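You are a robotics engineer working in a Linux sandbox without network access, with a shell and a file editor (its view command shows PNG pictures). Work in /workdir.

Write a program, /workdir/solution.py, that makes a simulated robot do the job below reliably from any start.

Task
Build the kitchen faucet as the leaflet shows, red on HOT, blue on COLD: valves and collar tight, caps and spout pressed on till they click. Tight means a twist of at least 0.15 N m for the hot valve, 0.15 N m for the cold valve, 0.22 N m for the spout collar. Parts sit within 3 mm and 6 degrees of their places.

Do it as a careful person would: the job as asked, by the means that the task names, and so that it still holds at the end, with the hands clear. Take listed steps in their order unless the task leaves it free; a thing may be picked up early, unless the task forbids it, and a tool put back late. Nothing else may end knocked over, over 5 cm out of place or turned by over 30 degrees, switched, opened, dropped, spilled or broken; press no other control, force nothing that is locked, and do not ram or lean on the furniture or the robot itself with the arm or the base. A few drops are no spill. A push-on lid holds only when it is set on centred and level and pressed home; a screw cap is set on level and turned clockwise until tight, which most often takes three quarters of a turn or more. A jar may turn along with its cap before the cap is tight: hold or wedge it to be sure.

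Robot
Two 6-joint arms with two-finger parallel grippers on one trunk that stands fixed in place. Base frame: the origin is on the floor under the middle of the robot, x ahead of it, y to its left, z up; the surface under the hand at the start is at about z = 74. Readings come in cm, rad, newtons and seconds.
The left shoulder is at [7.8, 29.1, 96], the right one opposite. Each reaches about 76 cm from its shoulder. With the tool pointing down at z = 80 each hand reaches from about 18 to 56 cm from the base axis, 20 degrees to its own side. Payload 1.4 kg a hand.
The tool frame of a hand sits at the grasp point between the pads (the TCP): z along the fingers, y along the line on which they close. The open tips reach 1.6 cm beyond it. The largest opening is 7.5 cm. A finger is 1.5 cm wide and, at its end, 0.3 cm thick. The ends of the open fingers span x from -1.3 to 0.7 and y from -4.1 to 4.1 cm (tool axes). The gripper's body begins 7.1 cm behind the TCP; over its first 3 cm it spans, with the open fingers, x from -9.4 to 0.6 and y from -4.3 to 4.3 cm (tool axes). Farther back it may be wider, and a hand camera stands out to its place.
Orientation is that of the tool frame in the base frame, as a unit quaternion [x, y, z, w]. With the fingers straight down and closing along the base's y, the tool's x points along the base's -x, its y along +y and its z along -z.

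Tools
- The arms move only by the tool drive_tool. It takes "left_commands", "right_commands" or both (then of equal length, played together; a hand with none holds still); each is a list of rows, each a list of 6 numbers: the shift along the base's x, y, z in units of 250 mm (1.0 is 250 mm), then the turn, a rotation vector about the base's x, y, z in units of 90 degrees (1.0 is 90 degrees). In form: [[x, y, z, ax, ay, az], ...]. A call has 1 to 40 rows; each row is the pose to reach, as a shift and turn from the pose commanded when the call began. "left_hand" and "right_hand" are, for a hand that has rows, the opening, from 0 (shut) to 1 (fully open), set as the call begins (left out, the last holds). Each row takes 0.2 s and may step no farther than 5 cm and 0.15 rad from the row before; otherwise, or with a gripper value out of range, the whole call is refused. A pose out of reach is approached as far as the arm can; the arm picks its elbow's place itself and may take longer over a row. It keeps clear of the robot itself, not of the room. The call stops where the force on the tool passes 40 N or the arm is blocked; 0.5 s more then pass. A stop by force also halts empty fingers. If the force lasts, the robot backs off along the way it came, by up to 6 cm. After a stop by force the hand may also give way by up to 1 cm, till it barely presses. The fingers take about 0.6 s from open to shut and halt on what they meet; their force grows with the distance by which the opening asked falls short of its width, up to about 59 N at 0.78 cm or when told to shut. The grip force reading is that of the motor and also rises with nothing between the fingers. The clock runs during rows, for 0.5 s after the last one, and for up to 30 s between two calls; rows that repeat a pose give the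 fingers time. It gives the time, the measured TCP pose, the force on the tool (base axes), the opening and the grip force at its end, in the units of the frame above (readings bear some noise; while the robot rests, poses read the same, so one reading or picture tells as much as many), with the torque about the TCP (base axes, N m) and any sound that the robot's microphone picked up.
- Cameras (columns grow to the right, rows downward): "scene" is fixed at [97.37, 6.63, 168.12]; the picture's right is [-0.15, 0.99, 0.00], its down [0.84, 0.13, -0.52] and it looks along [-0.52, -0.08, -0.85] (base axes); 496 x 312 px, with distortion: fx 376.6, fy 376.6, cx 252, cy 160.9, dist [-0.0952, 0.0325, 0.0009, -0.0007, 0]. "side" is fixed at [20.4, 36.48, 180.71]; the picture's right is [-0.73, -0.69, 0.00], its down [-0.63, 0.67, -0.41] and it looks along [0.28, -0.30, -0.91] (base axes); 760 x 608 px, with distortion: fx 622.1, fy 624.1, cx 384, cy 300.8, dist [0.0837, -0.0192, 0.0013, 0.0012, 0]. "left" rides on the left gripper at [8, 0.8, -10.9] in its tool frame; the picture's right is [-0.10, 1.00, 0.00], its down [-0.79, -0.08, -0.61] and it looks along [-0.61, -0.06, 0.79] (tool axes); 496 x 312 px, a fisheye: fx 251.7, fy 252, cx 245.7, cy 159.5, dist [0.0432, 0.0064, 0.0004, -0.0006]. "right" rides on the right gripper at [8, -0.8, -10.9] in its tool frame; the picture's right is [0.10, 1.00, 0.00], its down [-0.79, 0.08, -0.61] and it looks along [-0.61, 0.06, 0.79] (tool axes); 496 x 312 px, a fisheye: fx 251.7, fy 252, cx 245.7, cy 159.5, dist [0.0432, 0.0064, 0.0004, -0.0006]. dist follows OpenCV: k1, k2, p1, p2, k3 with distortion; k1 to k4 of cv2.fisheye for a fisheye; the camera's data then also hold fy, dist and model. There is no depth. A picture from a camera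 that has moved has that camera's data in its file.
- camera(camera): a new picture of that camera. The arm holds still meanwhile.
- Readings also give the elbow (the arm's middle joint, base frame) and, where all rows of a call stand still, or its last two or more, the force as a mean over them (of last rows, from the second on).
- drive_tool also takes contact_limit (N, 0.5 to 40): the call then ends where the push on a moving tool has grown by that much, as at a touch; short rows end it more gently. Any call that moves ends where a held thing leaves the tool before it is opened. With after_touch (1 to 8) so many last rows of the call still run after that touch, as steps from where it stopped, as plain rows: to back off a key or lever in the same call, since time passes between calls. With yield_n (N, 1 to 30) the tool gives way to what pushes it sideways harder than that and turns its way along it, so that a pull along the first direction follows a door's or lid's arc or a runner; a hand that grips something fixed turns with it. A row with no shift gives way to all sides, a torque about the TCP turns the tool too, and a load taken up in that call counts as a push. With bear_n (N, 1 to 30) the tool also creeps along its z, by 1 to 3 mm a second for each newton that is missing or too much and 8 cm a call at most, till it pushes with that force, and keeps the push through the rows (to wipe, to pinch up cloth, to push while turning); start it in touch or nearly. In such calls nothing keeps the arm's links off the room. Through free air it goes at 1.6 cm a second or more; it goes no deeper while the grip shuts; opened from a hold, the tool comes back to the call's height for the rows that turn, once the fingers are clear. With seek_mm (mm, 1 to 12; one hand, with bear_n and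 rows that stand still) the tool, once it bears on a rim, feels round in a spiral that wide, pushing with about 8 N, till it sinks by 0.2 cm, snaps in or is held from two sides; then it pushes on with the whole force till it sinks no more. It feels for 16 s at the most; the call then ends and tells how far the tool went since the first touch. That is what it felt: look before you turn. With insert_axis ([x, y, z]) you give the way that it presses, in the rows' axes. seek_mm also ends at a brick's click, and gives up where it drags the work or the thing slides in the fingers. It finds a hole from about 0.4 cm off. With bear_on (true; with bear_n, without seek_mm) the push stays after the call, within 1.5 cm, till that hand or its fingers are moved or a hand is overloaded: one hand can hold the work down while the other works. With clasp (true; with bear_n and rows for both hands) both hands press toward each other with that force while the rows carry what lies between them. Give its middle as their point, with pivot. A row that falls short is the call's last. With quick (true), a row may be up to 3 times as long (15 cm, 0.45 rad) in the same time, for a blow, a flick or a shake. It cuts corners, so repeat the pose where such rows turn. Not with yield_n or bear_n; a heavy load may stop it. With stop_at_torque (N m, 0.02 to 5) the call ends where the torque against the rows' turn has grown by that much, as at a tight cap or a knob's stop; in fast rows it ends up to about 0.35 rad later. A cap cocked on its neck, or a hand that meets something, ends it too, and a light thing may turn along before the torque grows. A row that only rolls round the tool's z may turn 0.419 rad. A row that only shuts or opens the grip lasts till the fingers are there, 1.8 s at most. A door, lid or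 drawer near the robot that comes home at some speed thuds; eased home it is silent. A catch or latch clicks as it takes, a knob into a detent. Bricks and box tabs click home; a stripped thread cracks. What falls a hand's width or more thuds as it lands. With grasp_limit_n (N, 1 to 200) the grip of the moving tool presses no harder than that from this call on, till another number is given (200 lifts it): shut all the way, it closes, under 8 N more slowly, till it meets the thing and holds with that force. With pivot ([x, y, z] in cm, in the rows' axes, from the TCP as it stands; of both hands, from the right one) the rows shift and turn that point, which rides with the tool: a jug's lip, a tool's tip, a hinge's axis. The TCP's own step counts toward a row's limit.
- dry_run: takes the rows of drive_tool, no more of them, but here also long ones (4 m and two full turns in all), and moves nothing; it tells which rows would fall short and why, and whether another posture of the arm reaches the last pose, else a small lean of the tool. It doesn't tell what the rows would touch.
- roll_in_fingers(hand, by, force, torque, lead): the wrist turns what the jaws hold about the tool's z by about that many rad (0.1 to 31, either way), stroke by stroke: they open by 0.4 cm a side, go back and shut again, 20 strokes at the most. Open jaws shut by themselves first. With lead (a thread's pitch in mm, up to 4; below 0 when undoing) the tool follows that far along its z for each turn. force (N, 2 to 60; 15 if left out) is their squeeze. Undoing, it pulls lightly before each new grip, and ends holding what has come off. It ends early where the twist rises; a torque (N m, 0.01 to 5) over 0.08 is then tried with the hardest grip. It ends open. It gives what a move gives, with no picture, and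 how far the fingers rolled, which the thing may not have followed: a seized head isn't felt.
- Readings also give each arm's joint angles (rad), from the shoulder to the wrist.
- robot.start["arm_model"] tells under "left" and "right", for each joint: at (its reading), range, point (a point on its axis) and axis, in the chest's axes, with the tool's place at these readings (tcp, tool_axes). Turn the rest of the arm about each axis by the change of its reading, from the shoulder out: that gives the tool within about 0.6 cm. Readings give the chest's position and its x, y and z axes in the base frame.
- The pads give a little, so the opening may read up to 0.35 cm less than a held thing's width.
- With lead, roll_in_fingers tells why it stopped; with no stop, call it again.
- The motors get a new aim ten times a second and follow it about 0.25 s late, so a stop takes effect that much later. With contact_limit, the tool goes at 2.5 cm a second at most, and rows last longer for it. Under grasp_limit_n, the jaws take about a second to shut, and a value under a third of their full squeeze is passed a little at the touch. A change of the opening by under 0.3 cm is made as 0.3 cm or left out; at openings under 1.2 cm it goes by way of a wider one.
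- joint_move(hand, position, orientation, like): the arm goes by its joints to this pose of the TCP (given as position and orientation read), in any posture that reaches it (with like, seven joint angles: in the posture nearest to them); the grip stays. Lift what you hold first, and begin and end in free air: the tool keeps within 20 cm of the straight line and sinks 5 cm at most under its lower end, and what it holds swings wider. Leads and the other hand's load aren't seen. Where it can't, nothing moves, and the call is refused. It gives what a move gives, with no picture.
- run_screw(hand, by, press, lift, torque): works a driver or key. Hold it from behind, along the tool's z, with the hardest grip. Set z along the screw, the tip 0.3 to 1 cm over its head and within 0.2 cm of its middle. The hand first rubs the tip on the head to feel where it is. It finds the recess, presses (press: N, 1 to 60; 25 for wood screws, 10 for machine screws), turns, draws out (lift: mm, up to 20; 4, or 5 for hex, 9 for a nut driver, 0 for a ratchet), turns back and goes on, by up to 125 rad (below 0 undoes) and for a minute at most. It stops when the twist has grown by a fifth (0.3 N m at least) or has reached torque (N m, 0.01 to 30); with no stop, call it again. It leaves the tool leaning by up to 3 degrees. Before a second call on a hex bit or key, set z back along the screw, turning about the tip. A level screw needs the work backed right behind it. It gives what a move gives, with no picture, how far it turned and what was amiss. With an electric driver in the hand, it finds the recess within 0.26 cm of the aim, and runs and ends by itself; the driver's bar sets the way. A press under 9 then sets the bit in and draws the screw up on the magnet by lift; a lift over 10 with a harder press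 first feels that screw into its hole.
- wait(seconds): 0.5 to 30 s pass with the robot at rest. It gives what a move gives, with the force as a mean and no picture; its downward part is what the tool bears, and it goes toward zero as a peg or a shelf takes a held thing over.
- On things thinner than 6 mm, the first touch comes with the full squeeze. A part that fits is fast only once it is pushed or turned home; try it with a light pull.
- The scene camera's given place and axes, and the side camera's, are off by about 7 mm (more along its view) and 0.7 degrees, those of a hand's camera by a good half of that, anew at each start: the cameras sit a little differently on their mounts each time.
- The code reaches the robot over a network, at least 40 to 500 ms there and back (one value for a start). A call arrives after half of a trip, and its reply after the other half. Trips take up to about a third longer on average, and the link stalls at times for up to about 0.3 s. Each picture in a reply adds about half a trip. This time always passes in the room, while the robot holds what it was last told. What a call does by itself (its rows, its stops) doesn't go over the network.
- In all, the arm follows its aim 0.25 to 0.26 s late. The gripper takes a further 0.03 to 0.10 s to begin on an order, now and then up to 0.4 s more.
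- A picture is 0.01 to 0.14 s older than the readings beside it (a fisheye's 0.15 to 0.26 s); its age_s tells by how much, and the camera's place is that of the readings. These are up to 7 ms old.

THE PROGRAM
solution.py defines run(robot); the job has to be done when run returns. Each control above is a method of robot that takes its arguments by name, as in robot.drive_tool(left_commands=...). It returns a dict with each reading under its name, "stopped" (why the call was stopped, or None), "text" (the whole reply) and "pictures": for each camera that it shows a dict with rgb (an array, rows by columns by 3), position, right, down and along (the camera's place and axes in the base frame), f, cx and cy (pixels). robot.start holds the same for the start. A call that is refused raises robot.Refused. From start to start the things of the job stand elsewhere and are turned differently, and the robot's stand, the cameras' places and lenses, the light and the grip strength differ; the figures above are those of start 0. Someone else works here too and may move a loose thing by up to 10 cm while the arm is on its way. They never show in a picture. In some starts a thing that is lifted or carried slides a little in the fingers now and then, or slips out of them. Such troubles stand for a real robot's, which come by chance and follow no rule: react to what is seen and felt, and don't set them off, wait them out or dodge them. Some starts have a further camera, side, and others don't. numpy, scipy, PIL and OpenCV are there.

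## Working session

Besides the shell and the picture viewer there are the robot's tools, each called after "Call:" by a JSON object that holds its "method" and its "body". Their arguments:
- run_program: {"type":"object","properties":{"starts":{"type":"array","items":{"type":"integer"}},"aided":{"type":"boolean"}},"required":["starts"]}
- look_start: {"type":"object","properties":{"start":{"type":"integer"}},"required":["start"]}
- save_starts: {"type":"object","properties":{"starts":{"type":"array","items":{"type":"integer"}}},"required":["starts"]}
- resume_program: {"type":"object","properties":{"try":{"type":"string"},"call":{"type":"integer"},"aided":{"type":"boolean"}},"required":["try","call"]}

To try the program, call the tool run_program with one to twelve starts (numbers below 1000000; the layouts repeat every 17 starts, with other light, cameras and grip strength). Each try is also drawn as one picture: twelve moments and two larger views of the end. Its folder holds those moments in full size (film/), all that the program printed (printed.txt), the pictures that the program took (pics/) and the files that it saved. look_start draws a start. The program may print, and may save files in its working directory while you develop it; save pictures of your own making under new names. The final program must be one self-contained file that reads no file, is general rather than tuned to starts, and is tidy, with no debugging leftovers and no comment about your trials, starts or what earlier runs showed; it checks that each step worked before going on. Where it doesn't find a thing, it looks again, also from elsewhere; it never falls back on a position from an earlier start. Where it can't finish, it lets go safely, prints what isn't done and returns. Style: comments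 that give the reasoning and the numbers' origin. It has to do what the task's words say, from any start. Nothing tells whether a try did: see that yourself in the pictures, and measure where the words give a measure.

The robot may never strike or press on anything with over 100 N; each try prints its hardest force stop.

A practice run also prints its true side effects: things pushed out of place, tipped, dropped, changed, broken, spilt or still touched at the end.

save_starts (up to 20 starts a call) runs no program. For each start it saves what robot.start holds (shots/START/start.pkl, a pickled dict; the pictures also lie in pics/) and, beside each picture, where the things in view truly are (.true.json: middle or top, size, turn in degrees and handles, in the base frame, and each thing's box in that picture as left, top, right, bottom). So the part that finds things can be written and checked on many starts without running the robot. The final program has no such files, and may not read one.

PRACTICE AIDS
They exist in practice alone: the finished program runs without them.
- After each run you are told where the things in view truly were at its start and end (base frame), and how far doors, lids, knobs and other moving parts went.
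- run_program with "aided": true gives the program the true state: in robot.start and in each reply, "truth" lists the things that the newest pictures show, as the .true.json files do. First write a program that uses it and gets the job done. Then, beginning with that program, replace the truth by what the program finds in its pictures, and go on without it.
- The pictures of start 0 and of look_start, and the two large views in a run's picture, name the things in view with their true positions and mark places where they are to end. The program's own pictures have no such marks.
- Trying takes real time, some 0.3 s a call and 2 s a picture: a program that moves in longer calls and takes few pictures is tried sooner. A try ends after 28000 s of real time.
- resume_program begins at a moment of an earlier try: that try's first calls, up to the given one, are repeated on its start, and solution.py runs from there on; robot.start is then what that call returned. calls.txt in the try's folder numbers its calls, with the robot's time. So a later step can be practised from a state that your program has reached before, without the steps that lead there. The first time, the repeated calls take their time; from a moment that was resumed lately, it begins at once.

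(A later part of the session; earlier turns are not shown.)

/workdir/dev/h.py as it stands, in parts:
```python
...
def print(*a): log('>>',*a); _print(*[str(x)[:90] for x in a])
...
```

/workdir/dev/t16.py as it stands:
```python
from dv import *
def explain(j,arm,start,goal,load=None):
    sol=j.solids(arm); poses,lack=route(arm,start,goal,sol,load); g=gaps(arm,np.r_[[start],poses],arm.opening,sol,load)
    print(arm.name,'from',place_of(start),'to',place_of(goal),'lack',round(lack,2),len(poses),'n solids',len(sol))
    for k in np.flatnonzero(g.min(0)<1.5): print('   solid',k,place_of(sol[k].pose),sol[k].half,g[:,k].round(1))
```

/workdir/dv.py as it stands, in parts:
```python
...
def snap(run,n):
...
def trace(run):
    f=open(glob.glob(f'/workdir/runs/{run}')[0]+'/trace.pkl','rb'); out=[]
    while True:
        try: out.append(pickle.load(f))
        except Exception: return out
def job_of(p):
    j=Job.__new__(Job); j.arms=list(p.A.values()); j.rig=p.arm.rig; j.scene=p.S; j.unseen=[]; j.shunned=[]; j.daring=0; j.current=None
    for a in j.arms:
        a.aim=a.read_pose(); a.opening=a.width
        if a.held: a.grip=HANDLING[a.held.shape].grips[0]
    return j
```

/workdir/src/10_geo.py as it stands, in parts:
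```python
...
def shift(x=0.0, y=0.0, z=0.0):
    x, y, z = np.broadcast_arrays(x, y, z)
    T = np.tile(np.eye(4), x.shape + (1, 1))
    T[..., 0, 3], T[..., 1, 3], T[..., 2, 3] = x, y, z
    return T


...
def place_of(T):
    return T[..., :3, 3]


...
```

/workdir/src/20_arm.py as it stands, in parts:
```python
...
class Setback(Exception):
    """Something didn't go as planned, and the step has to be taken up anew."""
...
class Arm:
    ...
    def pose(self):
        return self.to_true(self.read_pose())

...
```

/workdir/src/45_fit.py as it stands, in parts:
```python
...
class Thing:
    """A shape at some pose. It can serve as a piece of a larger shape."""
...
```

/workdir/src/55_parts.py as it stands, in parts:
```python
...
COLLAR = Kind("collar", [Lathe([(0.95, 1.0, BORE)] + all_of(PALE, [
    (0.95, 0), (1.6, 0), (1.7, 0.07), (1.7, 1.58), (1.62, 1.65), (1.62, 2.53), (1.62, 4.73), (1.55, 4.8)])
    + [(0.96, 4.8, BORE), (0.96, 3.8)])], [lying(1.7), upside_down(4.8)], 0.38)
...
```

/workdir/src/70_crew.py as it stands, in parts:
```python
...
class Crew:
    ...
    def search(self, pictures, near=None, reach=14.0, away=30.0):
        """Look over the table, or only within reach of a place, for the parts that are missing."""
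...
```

```bash
cd /workdir && cat >> dv.py <<'E'
def set_state(j,t):
    "put a trace entry's readings into a job"
    r=dict(j.rig.readings); h=t['arm']; r[h+'_position']=place_of(t['read']).tolist(); r[h+'_orientation']=Rotation.from_matrix(t['read'][:3,:3]).as_quat().tolist(); r[h+'_gripper_width']=t['w']; j.rig.readings=r
    return [a for a in j.arms if a.name==h][0]
E
python3 - <<'E'
exec(open('dev/t16.py').read())
p=snap('030_start51',40); j=job_of(p); T={t['n']:t for t in trace('030_start51')}; arm=set_state(j,T[158]); arm.opening=0
print(place_of(arm.pose),arm.pose[:3,2],T[158]['q'],T[158]['ok'])
S=j.scene; S.loose=[q for q in S.loose if q.shape is not COLLAR]
S.lost=[Thing(COLLAR,shift(45.25,23.39,86.73-2.4))]
def go(arm,goal,**k):
    explain(j,arm,arm.pose,goal); raise Setback('x')
j.go=go; j.park=lambda a:print('park',a.name)
j.search([],near=S.lost[0].middle,reach=12.8)
E
```

```text
[46.26 23.46 90.83] [-0.14 -0.05 -0.99] [0.126, 0.927, 0.0, 0.794, 1.529, 1.529, 0.15] True
park right
left from [46.26 23.46 90.83] to [42.05 25.28 94.84] lack 10.97 3 n solids 47
   solid 1 [45.25 23.39 44.52] [12.83 12.83 44.52] [0.6 3.  3.  3. ]
park right
left from [46.26 23.46 90.83] to [43.86 21.86 94.51] lack 10.97 4 n solids 47
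   solid 1 [45.25 23.39 44.52] [12.83 12.83 44.52] [0.6 1.2 3.  3.  3. ]
park right
left from [46.26 23.46 90.83] to [42.   21.49 94.84] lack 10.97 3 n solids 47
   solid 1 [45.25 23.39 44.52] [12.83 12.83 44.52] [0.6 2.9 3.  3. ]
park right
left from [46.26 23.46 90.83] to [47.88 25.44 95.51] lack 10.97 3 n solids 47
   solid 1 [45.25 23.39 44.52] [12.83 12.83 44.52] [0.6 1.  3.  3. ]
park right
left from [46.26 23.46 90.83] to [38.04 25.31 94.84] lack 10.97 4 n solids 47
   solid 1 [45.25 23.39 44.52] [12.83 12.83 44.52] [0.6 3.  3.  3.  3. ]
park right
left from [46.26 23.46 90.83] to [43.88 18.23 94.51] lack 10.97 4 n solids 47
   solid 1 [45.25 23.39 44.52] [12.83 12.83 44.52] [0.6 1.4 3.  3.  3. ]
park right
left from [46.26 23.46 90.83] to [43.93 29.09 94.51] lack 10.97 4 n solids 47
   solid 1 [45.25 23.39 44.52] [12.83 12.83 44.52] [0.6 2.4 3.  3.  3. ]
park right
left from [46.26 23.46 90.83] to [37.97 17.75 94.84] lack 10.97 5 n solids 47
   solid 1 [45.25 23.39 44.52] [12.83 12.83 44.52] [0.6 2.7 3.  3.  3.  3. ]
park right
left from [46.26 23.46 90.83] to [47.93 29.09 95.51] lack 10.97 4 n solids 47
   solid 1 [45.25 23.39 44.52] [12.83 12.83 44.52] [0.6 1.1 3.  3.  3. ]
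park right
left from [46.26 23.46 90.83] to [38.12 29.08 94.84] lack 10.97 4 n solids 47
   solid 1 [45.25 23.39 44.52] [12.83 12.83 44.52] [0.6 3.  3.  3.  3. ]
park right
left from [46.26 23.46 90.83] to [47.87 18.14 94.51] lack 10.97 4 n solids 47
   solid 1 [45.25 23.39 44.52] [12.83 12.83 44.52] [ 0.6 -1.4  3.   3.   3. ]
park right
left from [46.26 23.46 90.83] to [39.96 14.73 94.51] lack 10.97 5 n solids 47
   solid 1 [45.25 23.39 44.52] [12.83 12.83 44.52] [0.6 1.1 3.  3.  3.  3. ]
park right
left from [46.26 23.46 90.83] to [42.21 32.89 94.84] lack 10.97 5 n solids 47
   solid 1 [45.25 23.39 44.52] [12.83 12.83 44.52] [0.6 3.  3.  3.  3.  3. ]
park right
left from [46.26 23.46 90.83] to [49.75 22.08 94.94] lack 10.97 4 n solids 47
   solid 1 [45.25 23.39 44.52] [12.83 12.83 44.52] [0.6 0.4 3.  3.  3. ]
park right
left from [46.26 23.46 90.83] to [33.98 21.59 94.84] lack 10.97 6 n solids 47
   solid 1 [45.25 23.39 44.52] [12.83 12.83 44.52] [0.6 3.  3.  3.  3.  3.  3. ]
park right
left from [46.26 23.46 90.83] to [49.03 14.07 91.56] lack 10.97 5 n solids 47
   solid 1 [45.25 23.39 44.52] [12.83 12.83 44.52] [ 0.6 -1.1 -0.3  0.8  2.3  2.8]
park right
left from [46.26 23.46 90.83] to [48.01 32.74 95.51] lack 10.97 5 n solids 47
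   solid 1 [45.25 23.39 44.52] [12.83 12.83 44.52] [0.6 1.  3.  3.  3.  3. ]
park right
left from [46.26 23.46 90.83] to [34.12 29.08 94.84] lack 10.97 5 n solids 47
   solid 1 [45.25 23.39 44.52] [12.83 12.83 44.52] [0.6 3.  3.  3.  3.  3. ]
```

```bash
cd /workdir; wc -l src/*.py; cat src/30_plan.py
```

```text
   170 src/10_geo.py
   152 src/20_arm.py
   180 src/30_plan.py
    95 src/40_see.py
   384 src/45_fit.py
    83 src/50_faucet.py
   107 src/55_parts.py
   226 src/60_scene.py
   224 src/65_grips.py
   223 src/70_crew.py
   139 src/75_hands.py
   324 src/80_fit_in.py
   181 src/85_job.py
  2488 total


# ------------------------------------------------------------------ keeping clear

class Solid:
    """A box, or a cylinder round its z, given by the pose of its middle and its half sizes."""

    def __init__(self, pose, half, is_round=False):
        self.pose, self.half, self.is_round = pose, np.array(half, float), is_round

    def beyond(self, points):
        """How far the points lie outside along each of its axes."""
        x, y, z = np.abs(self.pose[:3, :3].T @ points.reshape(-1, 3).T - (place_of(self.pose) @ self.pose[:3, :3])[:, None])
        x, y = (np.sqrt(x * x + y * y), 0 * y) if self.is_round else (x, y)
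        return [(way - half).reshape(points.shape[:-1]) for way, half in zip((x, y, z), self.half)]

    def gap(self, points):
        x, y, z = self.beyond(points)
        return np.sqrt(sum(np.maximum(way, 0) ** 2 for way in (x, y, z))) + np.minimum(np.maximum(np.maximum(x, y), z), 0)

    def contains(self, points):
        x, y, z = self.beyond(points)
        return (x < -0.05) & (y < -0.05) & (z < -0.05)

    def edges(self, eye, spacing):
        return np.zeros((0, 12))


def block(pose, half_x, half_y, low, high):
    return Solid(pose @ shift(z=(low + high) / 2), (half_x, half_y, (high - low) / 2))


def drum(pose, radius, low, high):
    return Solid(pose @ shift(z=(low + high) / 2), (radius, radius, (high - low) / 2), True)


def placed(pose, solids):
    """Copies of the solids, carried by pose; none if there is no pose."""
    return [] if pose is None else [Solid(pose @ solid.pose, solid.half, solid.is_round) for solid in solids]


# The shelf that the arms stand on, their shoulders and the mast between them, as the cameras
# show them, with the centimetre or two that the robot keeps away from them.
PLATFORM = block(shift(3.5), 13.6, 45.5, 78.7, 87.6)
TRUNK = [PLATFORM, block(shift(3.5), 14.6, 45.5, 86.5, 88.5), drum(shift(-5.5), 6.0, 86.0, 200.0)] + [
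    drum(shift(6.0, 30.0 * side), 6.0, 86.0, 104.0) for side in (-1, 1)]

# A finger is a triangular plate, as the hand's own camera shows it. Rows: tool z, x of its far
# edge, and how far its inner and its outer face lie beyond the pad (cm).
FINGER = np.array([[1.57, -0.41, 0.0, 0.27], [0.6, -1.26, 0.0, 0.45], [-0.45, -2.23, 0.04, 0.65],
                   [-1.2, -2.93, 0.09, 0.79], [-2.7, -4.33, 0.2, 1.44], [-4.5, -7.5, 0.3, 2.22],
                   [-5.3, -10.0, 0.3, 2.42], [-6.2, -10.0, 0.3, 2.43]])
FINGER_NEAR_EDGE = 0.67
TIP = FINGER[0, 0]
TIPS = np.array([(FINGER[0, 1] + FINGER_NEAR_EDGE) / 2, 0.0, TIP])      # the middle between the fingers' ends


def hand_shape(side, opening):
    """The gripper as groups of balls (x, y, z, radius) in its tool frame: tips, fingers, body, camera."""
    rows = []
    for z, far, _, thick in FINGER:
        across = np.linspace(far, FINGER_NEAR_EDGE, 2 + int(-far / 1.6))
        rows.append([(x, sign * (opening / 2 + thick), z, 0) for x in across for sign in (-1, 1)]
                    + [(x, sign * opening / 2, z, 0) for x in across[[0, -1]] for sign in (-1, 1)])
    body = [(x, y, -8.3, 1.3) for x in np.linspace(-8.4, -0.6, 5) for y in (-3.1, -1, 1, 3.1)]
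    motor = [(-4.4, 0, z, 3.0) for z in (-11, -14, -17, -20)]
    camera = [(x, 0.4 * side, -12, 0.6) for x in (0, 2, 4, 6)] + [(8.7, 0.8 * side, -11.8, 1.7)]
    return [np.array(group, float) for group in (rows[0], rows[1], sum(rows[2:5], []), sum(rows[5:], body), motor, camera)]


def lowest_tip(side, opening, tool):
    """The height of the fingertips' lowest corner."""
    return carry(tool, hand_shape(side, opening)[0][:, :3])[:, 2].min()


WRIST_BALLS = np.array([[3.0, 0, 0, 3.4], [6.0, 0, 0, 3.4], [4.0, 0, 4.0, 3.4], [0, 0, 7.4, 4.5]])
FOREARM_BALLS = np.array([[0.0, 0, 0, 4.5]] + [[x, 0, 6.0, 3.5] for x in (6, 10, 14, 18, 22)])


def arm_solids(arm, tool):
    """An arm at this tool pose as an obstacle, with the 2 cm that the robot keeps between its arms."""
    side, q = arm.side, solve_joints(arm.side, tool)[0]
    links = [block(tool @ shift(-3.0), 6.0, 6.5, -7.0, 3.0), block(tool @ shift(0.5), 12.0, 6.3, -15.0, -5.0),
             drum(tool @ shift(-4.4), 5.0, -25.0, -7.0), block(wrist_link(side, q) @ shift(2.5), 9.0, 5.5, -5.5, 13.0),
             block(forearm_link(side, q) @ shift(11.0), 17.0, 5.5, -2.0, 11.5), block(upper_link(side, q), 6.5, 6.5, 0.0, UPPER_ARM)]
    return [Solid(link.pose, link.half + arm.rig.berth, link.is_round) for link in links]


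def gaps(arm, poses, opening, solids, load=None):
    """Least distance, up to 3 cm, of the arm and its load (balls in the tool frame) to each solid, at each pose.

    The fingers' ends are meant to come close to things, so their distances count severalfold."""
    q = solve_joints(arm.side, poses)[0]
    groups = [(poses, balls, scale) for balls, scale in zip(hand_shape(arm.side, opening), (3.5, 2, 1, 1, 1, 1))]
    groups += [(wrist_link(arm.side, q), WRIST_BALLS, 1), (forearm_link(arm.side, q), FOREARM_BALLS, 1)]
    groups += [] if load is None else [(poses, load, 1)]
    result = np.full((len(poses), len(solids)), 3.0)
    for frames, balls, scale in groups:
        middle = balls[:, :3].mean(0)
        size = (np.linalg.norm(balls[:, :3] - middle, axis=1) + balls[:, 3]).max()
        middles = carry(frames, [middle])[:, 0]
        for k, solid in enumerate(solids):
            near = solid.gap(middles) < size + 3 / scale
            if near.any():
                gap = (solid.gap(carry(frames[near], balls[:, :3])) - balls[:, 3]).min(1)
                result[near, k] = np.minimum(result[near, k], gap * scale)
    return result


def strain(arm, poses, opening, solids, margin=1.2):
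    """What speaks against each pose: 0 if all is margin away, some units if tight, infinite if out of reach."""
    room = arm.room(poses)
    cost = np.full(room.shape, np.inf)
    able = room > 0.04
    gap = gaps(arm, poses[able], opening, solids)
    cost[able] = ((np.maximum(margin - gap, 0) ** 2).sum(1) + 20 * np.maximum(0.3 - gap, 0).sum(1)
                  + 10 * np.maximum(0.3 - room[able], 0) ** 2)
    return cost


def detours(arm, start, goal, laden):
    """Lists of poses that a way from start to goal may pass, the plainest first."""
    def lifted(T, height, reach=99):
        out = place_of(T)[:2] - arm_base(arm.side)[:2]
        return shift(*-unit(out) * max(0.0, np.linalg.norm(out) - reach), max(0.0, height - T[2, 3])) @ T

    # Up, across and down; where that isn't enough, the arm is drawn in and the hand drawn back as well.
    for back, reach, height in itertools.product((0.0, 6.0), (99, 40, 28), (0, 81, 85, 89, 93, 98, 104, 112)):
        first, last = backed(start, back), backed(goal, back)
        yield [first, lifted(first, height, reach), lifted(last, height, reach), last]
    # A load may also go round things, and stay low till it is near its goal.
    halfway = forward(arm.side, solve_joints(arm.side, np.array([start, goal]))[0].mean(0))
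    across = np.cross(UP, place_of(goal) - place_of(start))
    for aside, height in itertools.product((0.0, 0.15, -0.15, 0.3, -0.3, 0.5, -0.5) * laden, start[2, 3] + np.array([0, 2, 4, 6.5, 9])):
        middle = halfway.copy()
        middle[:3, 3] = np.r_[((place_of(start) + place_of(goal)) / 2 + aside * across)[:2], height]
        back = (place_of(middle) - place_of(goal)) * [1, 1, 0]
        near = shift(*unit(back) * min(np.linalg.norm(back), 11.0)) @ goal
        end = [raised(near, height - goal[2, 3]), near] if height < goal[2, 3] - 2 else [lifted(goal, height)]
        yield [lifted(start, height), middle] + end


def route(arm, start, goal, solids, load=None, hazard=None):
    """Poses from start to goal along the first detour that is clear, or else the clearest one,
    and how much room is lacking on it (cm). Between its corners the joints turn evenly.
    With a load, the detours are tried in the order of their hazard(places of the load)."""
    limits = (JOINT_RANGE + [0.1, -0.1]).T
    limits[0, 2] = FOREARM_BEND + 0.45      # at full stretch the arm lags far, and its force can't be reckoned

    def way(detour):
        corners = solve_joints(arm.side, np.array([start] + detour + [goal]))[0]
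        corners[1:-1] = [np.clip(q, *limits + joint_errors(q, arm.errors)) for q in corners[1:-1]]
        legs = [np.linspace(a, b, 2 + int(np.abs(b - a).max() / 0.04))[1:] for a, b in zip(corners, corners[1:])]
        return forward(arm.side, np.concatenate(legs))

    ways, best = map(way, detours(arm, start, goal, load is not None)), None
    if load is not None:
        ways = sorted(ways, key=lambda poses: hazard(carry(poses, [load[:, :3].mean(0)])[:, 0]))
    for poses in ways:
        gap = gaps(arm, np.r_[poses, [start, goal]], arm.opening, solids, load)
        # The ends may be tight; the need for room grows with the distance from them.
        needs = [np.minimum(tight, 0.5) + 0.3 * (np.linalg.norm(place_of(poses) - place_of(T), axis=1)
                                                 + 10 * angle_between(T, poses))[:, None] for T, tight in zip((start, goal), gap[-2:])]
        lack = (np.minimum(np.minimum(*needs), 2.2) - gap[:-2]).max()
        lack += 5 * max(0.0, (np.minimum(gap[-2:].min(0), 0.4) - gap[:-2]).max() - 0.2)      # a touch is worse still
        if best is None or lack < best[1] - 0.1:
            best = poses, lack
        if lack < 0.1:
            break
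    return thinned(start, best[0]), best[1]


def thinned(start, poses):
    """Leave out poses while the steps stay under 3.4 cm and 0.135 rad, which one row can do."""
    kept, last = [], start
    for pose, following in zip(poses, poses[1:]):
        if distance(place_of(last), place_of(following)) > 3.4 or angle_between(last, following) > 0.135:
            kept.append(pose)
            last = pose
    return np.array(kept + [poses[-1]])
```

```bash
cd /workdir; cat src/55_parts.py src/60_scene.py
```

```text
# ------------------------------------------------------------------ the loose parts

# A part's frame has its origin in the middle of its foot and its z upward, as it is built in.
# Its shape (cm) was measured in close pictures.

def lying(height, tilt=math.pi / 2):
    """A part's pose at rest on level 0, its foot's middle at height, tilted toward x."""
    return shift(z=height) @ spin(Y, tilt)


def upside_down(length):
    return lying(length, math.pi)


PATTERN_HEIGHTS = np.array([0.25, 0.45, 1.1, 2.0, 3.0, 4.5])


class Kind(Shape):
    """One kind of part. It can rest standing or in the given poses, and looks the same after a
    turn by period about its axis. Edge fits of it usually find that share of its edges."""

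    def __init__(self, name, pieces, rests, usual, period=0.0):
        self.name, self.usual, self.period = name, usual, period
        axis = np.arange(-14, 4, 0.2)
        points = np.stack(np.meshgrid(axis, axis[axis > -4], np.arange(0.1, 18, 0.2)), -1).reshape(-1, 3)
        self.body = points[np.any([piece.contains(points) for piece in pieces], axis=0)]
        middle = (self.body.min(0) + self.body.max(0)) / 2
        super().__init__(pieces, middle, np.linalg.norm(self.body - middle, axis=1).max())
        self.rests = [shift(*-carry(rest, self.middle)[:2]) @ rest for rest in [np.eye(4)] + rests]
        self.reversible = any(rest[2, 2] < -0.99 for rest in rests)      # its ends are easily mistaken
        self.patterns = [(rest, self.pattern(rest)) for rest in self.rests if rest[2, 2] > -0.99]

    def pattern(self, rest):
        """Pattern rows for the part at rest: its colours inside of it, and not in a rim round it."""
        axis = np.arange(-round(self.size + 1.5), round(self.size + 1.5) + 0.1, CELL)
        heights = PATTERN_HEIGHTS[PATTERN_HEIGHTS < carry(rest, self.body)[:, 2].max()]
        grid = np.stack(np.meshgrid(axis, axis, heights, indexing="ij"), -1)
        local, material = carry(inverse(rest), grid), np.full(grid.shape[:3], -1)
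        for piece in self.pieces:
            inside = piece.contains(local)
            material[inside] = piece.material_at(local[inside])
        away = ndimage.distance_transform_edt((material < 0).all(-1), CELL)
        rim = grid[(away > 0.4) & (away < 1.3)].reshape(-1, 3)
        material[material == MIRROR] = -1 if abs(rest[2, 2]) > 0.9 else PALE
        materials, counts = np.unique(material[(material >= 0) & (material != BORE)], return_counts=True)
        rows = []
        for each, share in zip(materials, np.sqrt(counts) / np.sqrt(counts).sum()):
            mine = grid[material == each]
            for points, weight in ((mine, share), (rim[np.isin(rim[:, 2], mine[:, 2])], -share)):
                rows.append(np.c_[points, np.tile([each, weight / len(points)], (len(points), 1))])
        return np.concatenate(rows)

    def yaws(self, rest):
        """The turns about the vertical that make a difference in this rest."""
        upright = abs(rest[2, 2]) > 0.99
        return np.arange(0, max(self.period if upright else 2 * math.pi, 0.1) - 0.01, math.radians(15))


def all_of(material, corners):
    return [(r, z, material) for r, z in corners]


def valve(name, colour):
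    corners = np.arange(6) * math.pi / 3 + math.pi / 6
    return Kind(name, [
        Lathe(all_of(BRASS, [(0, 0), (0.82, 0), (0.82, 0.77)])),
        Prism(1.5 * np.c_[np.cos(corners), np.sin(corners)], 0.77, 2.32, BRASS),
        Lathe([(0.97, 2.32, BRASS), (0.97, 2.7, colour)] + all_of(BRASS, [
            (0.97, 3.4), (0.82, 3.7), (0.35, 3.7), (0.35, 6.7), (0, 6.7)]))], [lying(1.3)], 0.5, math.pi / 3)


def cap(name, colour, usual):
    outline = [(0.4, 0.9, BORE)] + all_of(colour, [(0.4, 0), (0.97, 0), (0.97, 1.17), (0, 1.5)])
    return Kind(name, [Lathe(outline)], [lying(0.97), upside_down(1.5)], usual)


WASHER = Kind("washer", [Lathe(all_of(BLACK, [(0, 0), (0.92, 0)]) + all_of(BRASS, [
    (0.92, 0.38), (0.92, 0.52), (0.27, 0.52), (0.27, 2.8), (0, 2.8)]))], [lying(1.03, math.radians(106))], 0.55)
# Of a washer in its dark seat only the stem shows, and not by its colour.
WASHER_STEM = Shape([Lathe(all_of(PALE, [(0.27, 0.52), (0.27, 2.8), (0, 2.8)]))], WASHER.middle, WASHER.size)
HOT_VALVE, COLD_VALVE = valve("hot valve", RED), valve("cold valve", BLUE)
SHROUD = Kind("shroud", [Lathe([(1.75, 1.0, BORE)] + all_of(MIRROR, [(1.75, 0), (2.1, 0)]) + all_of(PALE, [
    (2.1, 3.78), (1.52, 4.68), (1.2, 5.2), (0.42, 5.2), (0.42, 4.9)]))],
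    [lying(2.1), upside_down(5.2)], 0.43)
# Other parts have the same colours on their heads; a shroud then shows a pale rim round a dark bore.
SHROUD.patterns.append((SHROUD.rests[-1], np.concatenate([
    ring(0, 1.6, 5.2, BLACK, 0.5), ring(1.7, 2.15, 5.2, PALE, 0.5), ring(2.5, 3.4, 5.2, BLACK, -0.5), ring(2.5, 3.4, 5.2, PALE, -0.5)])))
BALL = [(0.38, 2.06), (0.62, 2.38), (0.62, 2.78), (0.3, 3.0), (0, 3.0)]
BAR = all_of(PALE, [(r, -z) for r, z in BALL[::-1]] + BALL)
HANDLE = Kind("handle", [Lathe(all_of(PALE, [(0.44, 0.3), (0.44, 0), (1.18, 0), (1.18, 1.6), (0.44, 1.6), (0.44, 1.3)]))]
              + [Lathe(BAR, shift(z=0.8) @ spin(axis, math.pi / 2)) for axis in (X, Y)], [], 0.38, math.pi / 2)
HOT_CAP, COLD_CAP = cap("hot cap", RED, 0.75), cap("cold cap", BLUE, 0.52)
SEAL = Kind("seal", [Lathe(all_of(BLACK, [(1.07, 0.25), (1.07, 0), (1.7, 0), (1.7, 0.5), (1.07, 0.5), (1.07, 0.25)]))], [], 0.6)
COLLAR = Kind("collar", [Lathe([(0.95, 1.0, BORE)] + all_of(PALE, [
    (0.95, 0), (1.6, 0), (1.7, 0.07), (1.7, 1.58), (1.62, 1.65), (1.62, 2.53), (1.62, 4.73), (1.55, 4.8)])
    + [(0.96, 4.8, BORE), (0.96, 3.8)])], [lying(1.7), upside_down(4.8)], 0.38)
ARC_HEIGHT, ARC_RADIUS = 10.7, 5.5
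SPOUT = Kind("spout", [
    Lathe([(0, 0, BRASS), (0.75, 0, BRASS), (0.75, 0.5, BLACK), (0.75, 0.8, BRASS)] + all_of(PALE, [
        (0.75, 2.2), (1.1, 2.2), (1.1, 3.25), (0.9, 3.25), (0.9, ARC_HEIGHT)])),
    Bend((-ARC_RADIUS, 0, ARC_HEIGHT), ARC_RADIUS, 0.9),
    Lathe(all_of(PALE, [(0, 8.7), (1.1, 8.7), (1.1, 10.2), (0.9, 10.2), (0.9, ARC_HEIGHT)]), shift(-2 * ARC_RADIUS))],
    [shift(z=1.0) @ spin(X, side * math.pi / 2) for side in (-1, 1)], 0.4, 2 * math.pi)
SPIGOT = Shape(SPOUT.pieces[:1], (0, 0, 1.5), 1.5)      # the spout's straight piece, as a thing round its foot
PARTS = [WASHER, WASHER, HOT_VALVE, COLD_VALVE, SHROUD, SHROUD, HANDLE, HANDLE, HOT_CAP, COLD_CAP, SEAL, COLLAR, SPOUT]


# ------------------------------------------------------------------ the scene

# The faucet is screwed to the table, so the table's edges, the walls at its left and back and
# the counter at its right, with the groceries on that, are measured from it.
TABLE_TOP = block(shift(7.0), 34.5, 48.5, 70.0, TABLE)
SURROUNDINGS = [block(shift(y=69.5), 80, 20, 0, 200), block(shift(63.0), 20, 80, 0, 200),
                block(shift(y=-69.5), 80, 20, 0, 92), block(shift(y=-77.0), 80, 20, 0, 112)]
FAUCET_STEPS = [block(np.eye(4), 5, 15, TABLE, BLOCK_TOP), DECK]
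FAUCET_PIPES = [drum(pipe.pose, pipe.corners[1, 0], DECK_TOP, pipe.corners[:, 1].max()) for pipe in PIPES]
FAUCET_BRACKETS = block(np.eye(4), 1.3, 17.6, TABLE, 75.0)
BOARD_TOP = 75.0
SOCKET = shift(6.4, -3.0)
SPOUT_BOARD = [block(np.eye(4), 10, 7.5, TABLE, BOARD_TOP), drum(SOCKET, 1.5, BOARD_TOP, 77.2),
               block(shift(-5.8, 4.3), 2.3, 1.5, BOARD_TOP, 75.6)]
VALVE_BOARD = [block(np.eye(4), 4, 7, TABLE, BOARD_TOP)] + [drum(shift(y=y), 0.3, BOARD_TOP, 76.4) for y in (-3.5, 3.5)]
# The leaflet is an A3 sheet that leans back from its lower edge.
LEAFLET_LEAN = math.radians(27)
LEAFLET = Solid(shift(z=TABLE) @ spin(Y, LEAFLET_LEAN) @ shift(4.0, 0, 14.85), (4.0, 21.0, 14.85))
UNDER_LEAFLET = block(shift(15.0), 15, 21, 0, 1)
LEAFLET_PATTERN = np.concatenate(
    [patch(0, 20.5, TABLE + up, TOP, -0.25, at=(up * math.tan(LEAFLET_LEAN) + 0.3, 0)) for up in (0.5, 2.0, 4.0, 8.0)]
    + [patch(0.75, 20.5, TABLE, TOP, 0.7, at=(-1.25, 0))]
    + [patch(0.5, 0.75, TABLE + 0.5, TOP, 0.15, at=(0.5, y)) for y in (-22.25, 22.25)])
HALF_TURN = np.radians(np.arange(-90, 90, 3))


def over(solids, places, margin=0.0):
    """Which places (x, y) lie over or under one of the solids, or within margin of that."""
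    points = np.concatenate([places[..., :2], 0 * places[..., :1]], -1)
    result = np.zeros(places.shape[:-1], bool)
    for solid in solids:
        result |= Solid(solid.pose, (*solid.half[:2], 1000), solid.is_round).gap(points) < margin
    return result


def board_pattern(board):
    half_x, half_y = board[0].half[:2]
    return np.r_[patch(half_x - 0.25, half_y - 0.25, BOARD_TOP, WOOD, 1.0),
                 patch(half_x + 1.5, half_y + 1.5, BOARD_TOP, WOOD, -0.8, hole=(half_x + 0.4, half_y + 0.4))]


def facing_side(fit, radius, heights):
    """Pixels of the side that a round part turns to the fit's camera, a row for each height."""
    facing = heading(carry(inverse(fit.pose), place_of(fit.picture.pose))) + np.linspace(-0.9, 0.9, 21)
    side = np.stack(np.broadcast_arrays(radius * np.cos(facing), radius * np.sin(facing), np.c_[heights]), -1)
    return fit.picture.project(carry(fit.pose, side))


def band_colour(valve):
    """How red (above 0) or blue (below 0) the pictures of its fits show a valve's band."""
    shares = [sample(fit.picture.materials, facing_side(fit, 0.97, [2.85, 3.05, 3.25])).reshape(-1, PALE + 1) for fit in valve.fits]
    better_half = np.sort(shares, 1)[:, 32:].mean((0, 1))
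    return better_half[RED] - better_half[BLUE]


def evidence(part):
    """What speaks for a fitted part against the same part end over end: the edges that were
    found, less half of those that are usual. A collar also has to be rough at its knurled foot,
    and is less likely to have landed on its head."""
    total = sum(fit.count * (fit.support - part.shape.usual / 2) for fit in part.fits)
    for fit in part.fits if part.shape is COLLAR else []:
        light = np.log(sample(fit.picture.smooth, facing_side(fit, 1.65, np.arange(0.3, 4.55, 0.1))).mean(-1) + 20)
        rough = np.abs(light[2:] - light[:-2]) + 0.005
        total += 12 * (math.log(rough[:16].mean() / rough[-16:].mean()) - (part.pose[2, 2] < -0.8))
    return total


class Scene:
    """Where the faucet, the boards, the leaflet and the parts are."""

    def __init__(self, faucet_pose):
        self.faucet, self.hot_is_left = Thing(FAUCET, faucet_pose), True
        self.spout_board = self.valve_board = self.leaflet = None
        self.loose, self.built = [], []
        self.lost = []       # parts that have gone from where they were last known to be
        self.phantoms = []   # parts that a closer look didn't bear out

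    def find_hot_side(self, pictures):
        """A red band round its foot marks the HOT seat, a blue one the COLD."""
        band = np.array([(1.65 * math.cos(angle), 1.65 * math.sin(angle), z)
                         for angle in np.arange(0, 6.2, 0.3) for z in (78.5, 78.7, 78.9)])
        redness = 0
        for picture, side in itertools.product(pictures, (1, -1)):
            shares = sample(picture.materials, picture.project(carry(self.faucet.pose @ shift(y=side * SEAT_Y), band))).sum(0)
            redness += side * (shares[RED] - shares[BLUE])
        self.hot_is_left = redness >= 0

    def front(self):
        """The faucet's frame, turned so that HOT is toward y and the spout toward -x."""
        return self.faucet.pose @ spin(Z, 0.0 if self.hot_is_left else math.pi)

    def whole(self):
        """The faucet with the parts that are built in."""
        parts = [Thing(part.shape, inverse(self.faucet.pose) @ part.pose) for part in self.built]
        return Thing(Shape(FAUCET.pieces + parts, FAUCET.middle, FAUCET.size), self.faucet.pose)

    def missing(self):
        """The kinds of the parts that are neither built in nor known to be somewhere."""
        return list((Counter(PARTS) - Counter(part.shape for part in self.loose + self.built)).elements())

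    def rested(self, part):
        """The part tilted into its nearest rest, unless it leans on something."""
        axis = part.pose[:3, 2]
        lean = min((math.acos(rest[2, 2]) - math.acos(np.clip(axis[2], -1, 1)) for rest in part.shape.rests), key=abs)
        if abs(lean) < 0.15 and part.shape is not SPOUT and np.ptp(self.ground(carry(part.pose, part.shape.body))) == 0:
            part.pose = frame(part.middle, lean * unit(np.cross(UP, axis))) @ shift(*-part.middle) @ part.pose
        return part

    def on_faucet(self, solids):
        return placed(self.faucet.pose, solids)

    def fixtures(self):
        return (self.on_faucet(FAUCET_STEPS + FAUCET_PIPES + [FAUCET_BRACKETS] + SURROUNDINGS) + placed(self.leaflet, [LEAFLET])
                + placed(self.spout_board, SPOUT_BOARD) + placed(self.valve_board, VALVE_BOARD))

    def hiding(self):
        """The larger things that a part may be hidden behind."""
        return (self.on_faucet(FAUCET_STEPS + FAUCET_PIPES) + placed(self.leaflet, [LEAFLET])
                + placed(self.spout_board, SPOUT_BOARD[1:2]) + [PLATFORM] + self.built)

    def trust(self, eye, points):
        """Hidden points tell nothing; those seen against anything but the table or a board, little."""
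        ground = eye + (points - eye) * ((eye[2] - TABLE) / (eye[2] - points[:, 2:]))
        calm = over(self.on_faucet([TABLE_TOP]), ground, -0.5) & ~hidden(eye, ground, self.hiding())
        trust = np.ones(len(points))
        trust[~calm] = 0.15 * ~hidden(eye, points[~calm], self.hiding())
        return trust

    def ground(self, places):
        """The height of what a part would rest on at these places."""
        height = np.full(places.shape[:-1], TABLE)
        for solid in (placed(self.spout_board, SPOUT_BOARD[:1]) + placed(self.valve_board, VALVE_BOARD[:1])
                      + self.on_faucet(FAUCET_STEPS)):
            height[over([solid], places)] = solid.pose[2, 3] + solid.half[2]
        return height

    def to_edge(self, places):
        """How far places are from the table's front edge, the only one that a part can fall over."""
        return carry(inverse(self.faucet.pose), places)[..., 0] + TABLE_TOP.half[0] - TABLE_TOP.pose[0, 3]

    def hazard(self, places):
        """What speaks against carrying a part along these places. A part that falls bounces and
        rolls off by about half its fall, which can take it over the edge or into a nook."""
        stray = 2.0 + 0.45 * np.maximum(places[1:, 2] - TABLE, 0)
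        steps = np.linalg.norm(np.diff(places, axis=0), axis=1) + 0.5
        return np.average(np.exp(-self.to_edge(places[1:]) / stray) + 0.02 * stray, weights=steps) + 0.001 * steps.sum()

    def table_span(self):
        return carry(self.faucet.pose, [(-29, -50, 0), (32, 50, 0)])[:, :2]

    def find_boards(self, pictures, least):
        """Find the boards anew where their patterns score at least that; in full view they score about 0.85.
        Returns the overview of the table, and which of its places the leaflet may be at."""
        steps = self.on_faucet(FAUCET_STEPS)
        view = Overview(pictures, *self.table_span(), trust=lambda eye, points: ~hidden(eye, points, steps))
        free = over(self.on_faucet([TABLE_TOP]), view.grid, -3) & ~over(steps, view.grid, 3)
        self.spout_board = view.best(board_pattern(SPOUT_BOARD), HALF_TURN, free, least, self.spout_board)
        free &= ~over(placed(self.spout_board, SPOUT_BOARD), view.grid, 3)
        self.valve_board = view.best(board_pattern(VALVE_BOARD), HALF_TURN, free, least, self.valve_board)
        return view, free & over(self.on_faucet([block(shift(26.0), 20, 50, 0, 1)]), view.grid)

    def find_fixtures(self, pictures):
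        view, free = self.find_boards(pictures, 0.5)
        self.leaflet = view.best(LEAFLET_PATTERN, HALF_TURN / 2, free, 0.6, self.leaflet)

    def guesses(self, pictures, kinds, span, most):
        """Parts at rest in the places whose colours suit each kind best."""
        view = Overview(pictures, *span, ground=self.ground, trust=self.trust)
        anywhere = (over(self.on_faucet([TABLE_TOP]), view.grid, 0.5) & ~over(self.on_faucet(FAUCET_PIPES), view.grid, 0.5)
                    ) * np.where(over(self.on_faucet([DECK, FAUCET_BRACKETS]), view.grid, 1.0), 0.5, 1.0)
        guesses = []
        for kind in dict.fromkeys(kinds):
            # The leaflet's edge looks like chrome, but no part's middle comes that close to it.
            odds = anywhere * ~over(placed(self.leaflet, [UNDER_LEAFLET]), view.grid, 0.4 * np.ptp(kind.body[:, 1]))
            for rest, pattern in kind.patterns:
                yaws = kind.yaws(rest)
                scores = np.array([view.match(pattern, yaw) for yaw in yaws]) * odds
                best = scores.max(0)
                peaks = np.argwhere((best == ndimage.maximum_filter(best, 17)) & (best > 0.08))
                for i, j in sorted(peaks.tolist(), key=lambda peak: -best[tuple(peak)])[:most]:
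                    place = shift(*view.grid[i, j], view.ground[i, j]) @ spin(Z, yaws[scores[:, i, j].argmax()])
                    guesses.append(Thing(kind, place @ rest))
        if SPOUT in kinds and self.spout_board is not None:     # its chrome hardly shows, but its socket is known
            guesses += [Thing(SPOUT, self.spout_board @ spin(Z, yaw) @ raised(SOCKET, BOARD_TOP)) for yaw in (0, math.pi)]
        return guesses

    def examined(self, guess, pictures):
        """The guess as the three pictures that show it best make it out, with a rating of about
        1 if it is right and under 0.6 if it is wrong."""
        kind, hiding = guess.shape, self.hiding()
        points = carry(guess.pose, kind.body[::len(kind.body) // 40])
        worth = [(sample(p.free, p.project(points)) * ~hidden(place_of(p.pose), points, hiding)).mean() ** 2
                 / distance(place_of(p.pose), guess.middle) for p in pictures]
        pictures = [pictures[k] for k in np.argsort(worth)[::-1][:3] if worth[k] > 0.4 * max(worth)]
        shifts, turns = (0.6, 0.6, 0.15), (0.03, 0.03, 0.15)
        ends = [end.located(pictures, spread_of(shifts, turns), hiding) for end in [guess, guess.flipped()][:1 + kind.reversible]
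                if pictures and end.fit(pictures[0], shifts, turns, hiding).support > 0.45 * kind.usual]
        if not ends:
            return guess
        part = max(ends, key=evidence)
        if np.ptp(self.ground(points)) > 0 and part.support > 0.3 * kind.usual:      # it may lean on a step
            leaning = part.located(pictures, spread_of(0.4, 0.2), hiding)
            part = leaning if leaning.support > 1.05 * part.support else part
        part.rating = part.support / kind.usual
        if kind in (HOT_VALVE, COLD_VALVE) and part.fits:
            part.rating *= ramp(band_colour(part) * (1 if kind is HOT_VALVE else -1), -0.05, 0.08)
        part.rating *= 0.8 ** sum(other.shape is kind and distance(other.middle, part.middle) < 2.5 for other in self.phantoms)
        return self.rested(part)

    def find_parts(self, pictures, span, least=0.55):
        """Add the best rated parts of the missing kinds to the loose ones, no two in one place."""
        parts = [self.examined(guess, pictures) for guess in self.guesses(pictures, self.missing(), span, 6)]
        for part in sorted(parts, key=lambda part: -part.rating):
            if part.rating > least and part.shape in self.missing() and not any(overlap(part, other) for other in self.built):
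                rivals = [other for other in self.loose if overlap(part, other)]
                if all(other.shape is not part.shape and other.rating < part.rating for other in rivals):
                    self.loose = [other for other in self.loose if other not in rivals] + [part]
        self.lost = [part for part in self.lost if part.shape in self.missing()]


def overlap(one, two):
    """Whether two parts would fill the same room."""
    return any(b.contains(carry(a.pose, a.shape.body[::7])).mean() > 0.08 for a, b in ((one, two), (two, one))) \
        or distance(one.middle, two.middle) < 1.2
```

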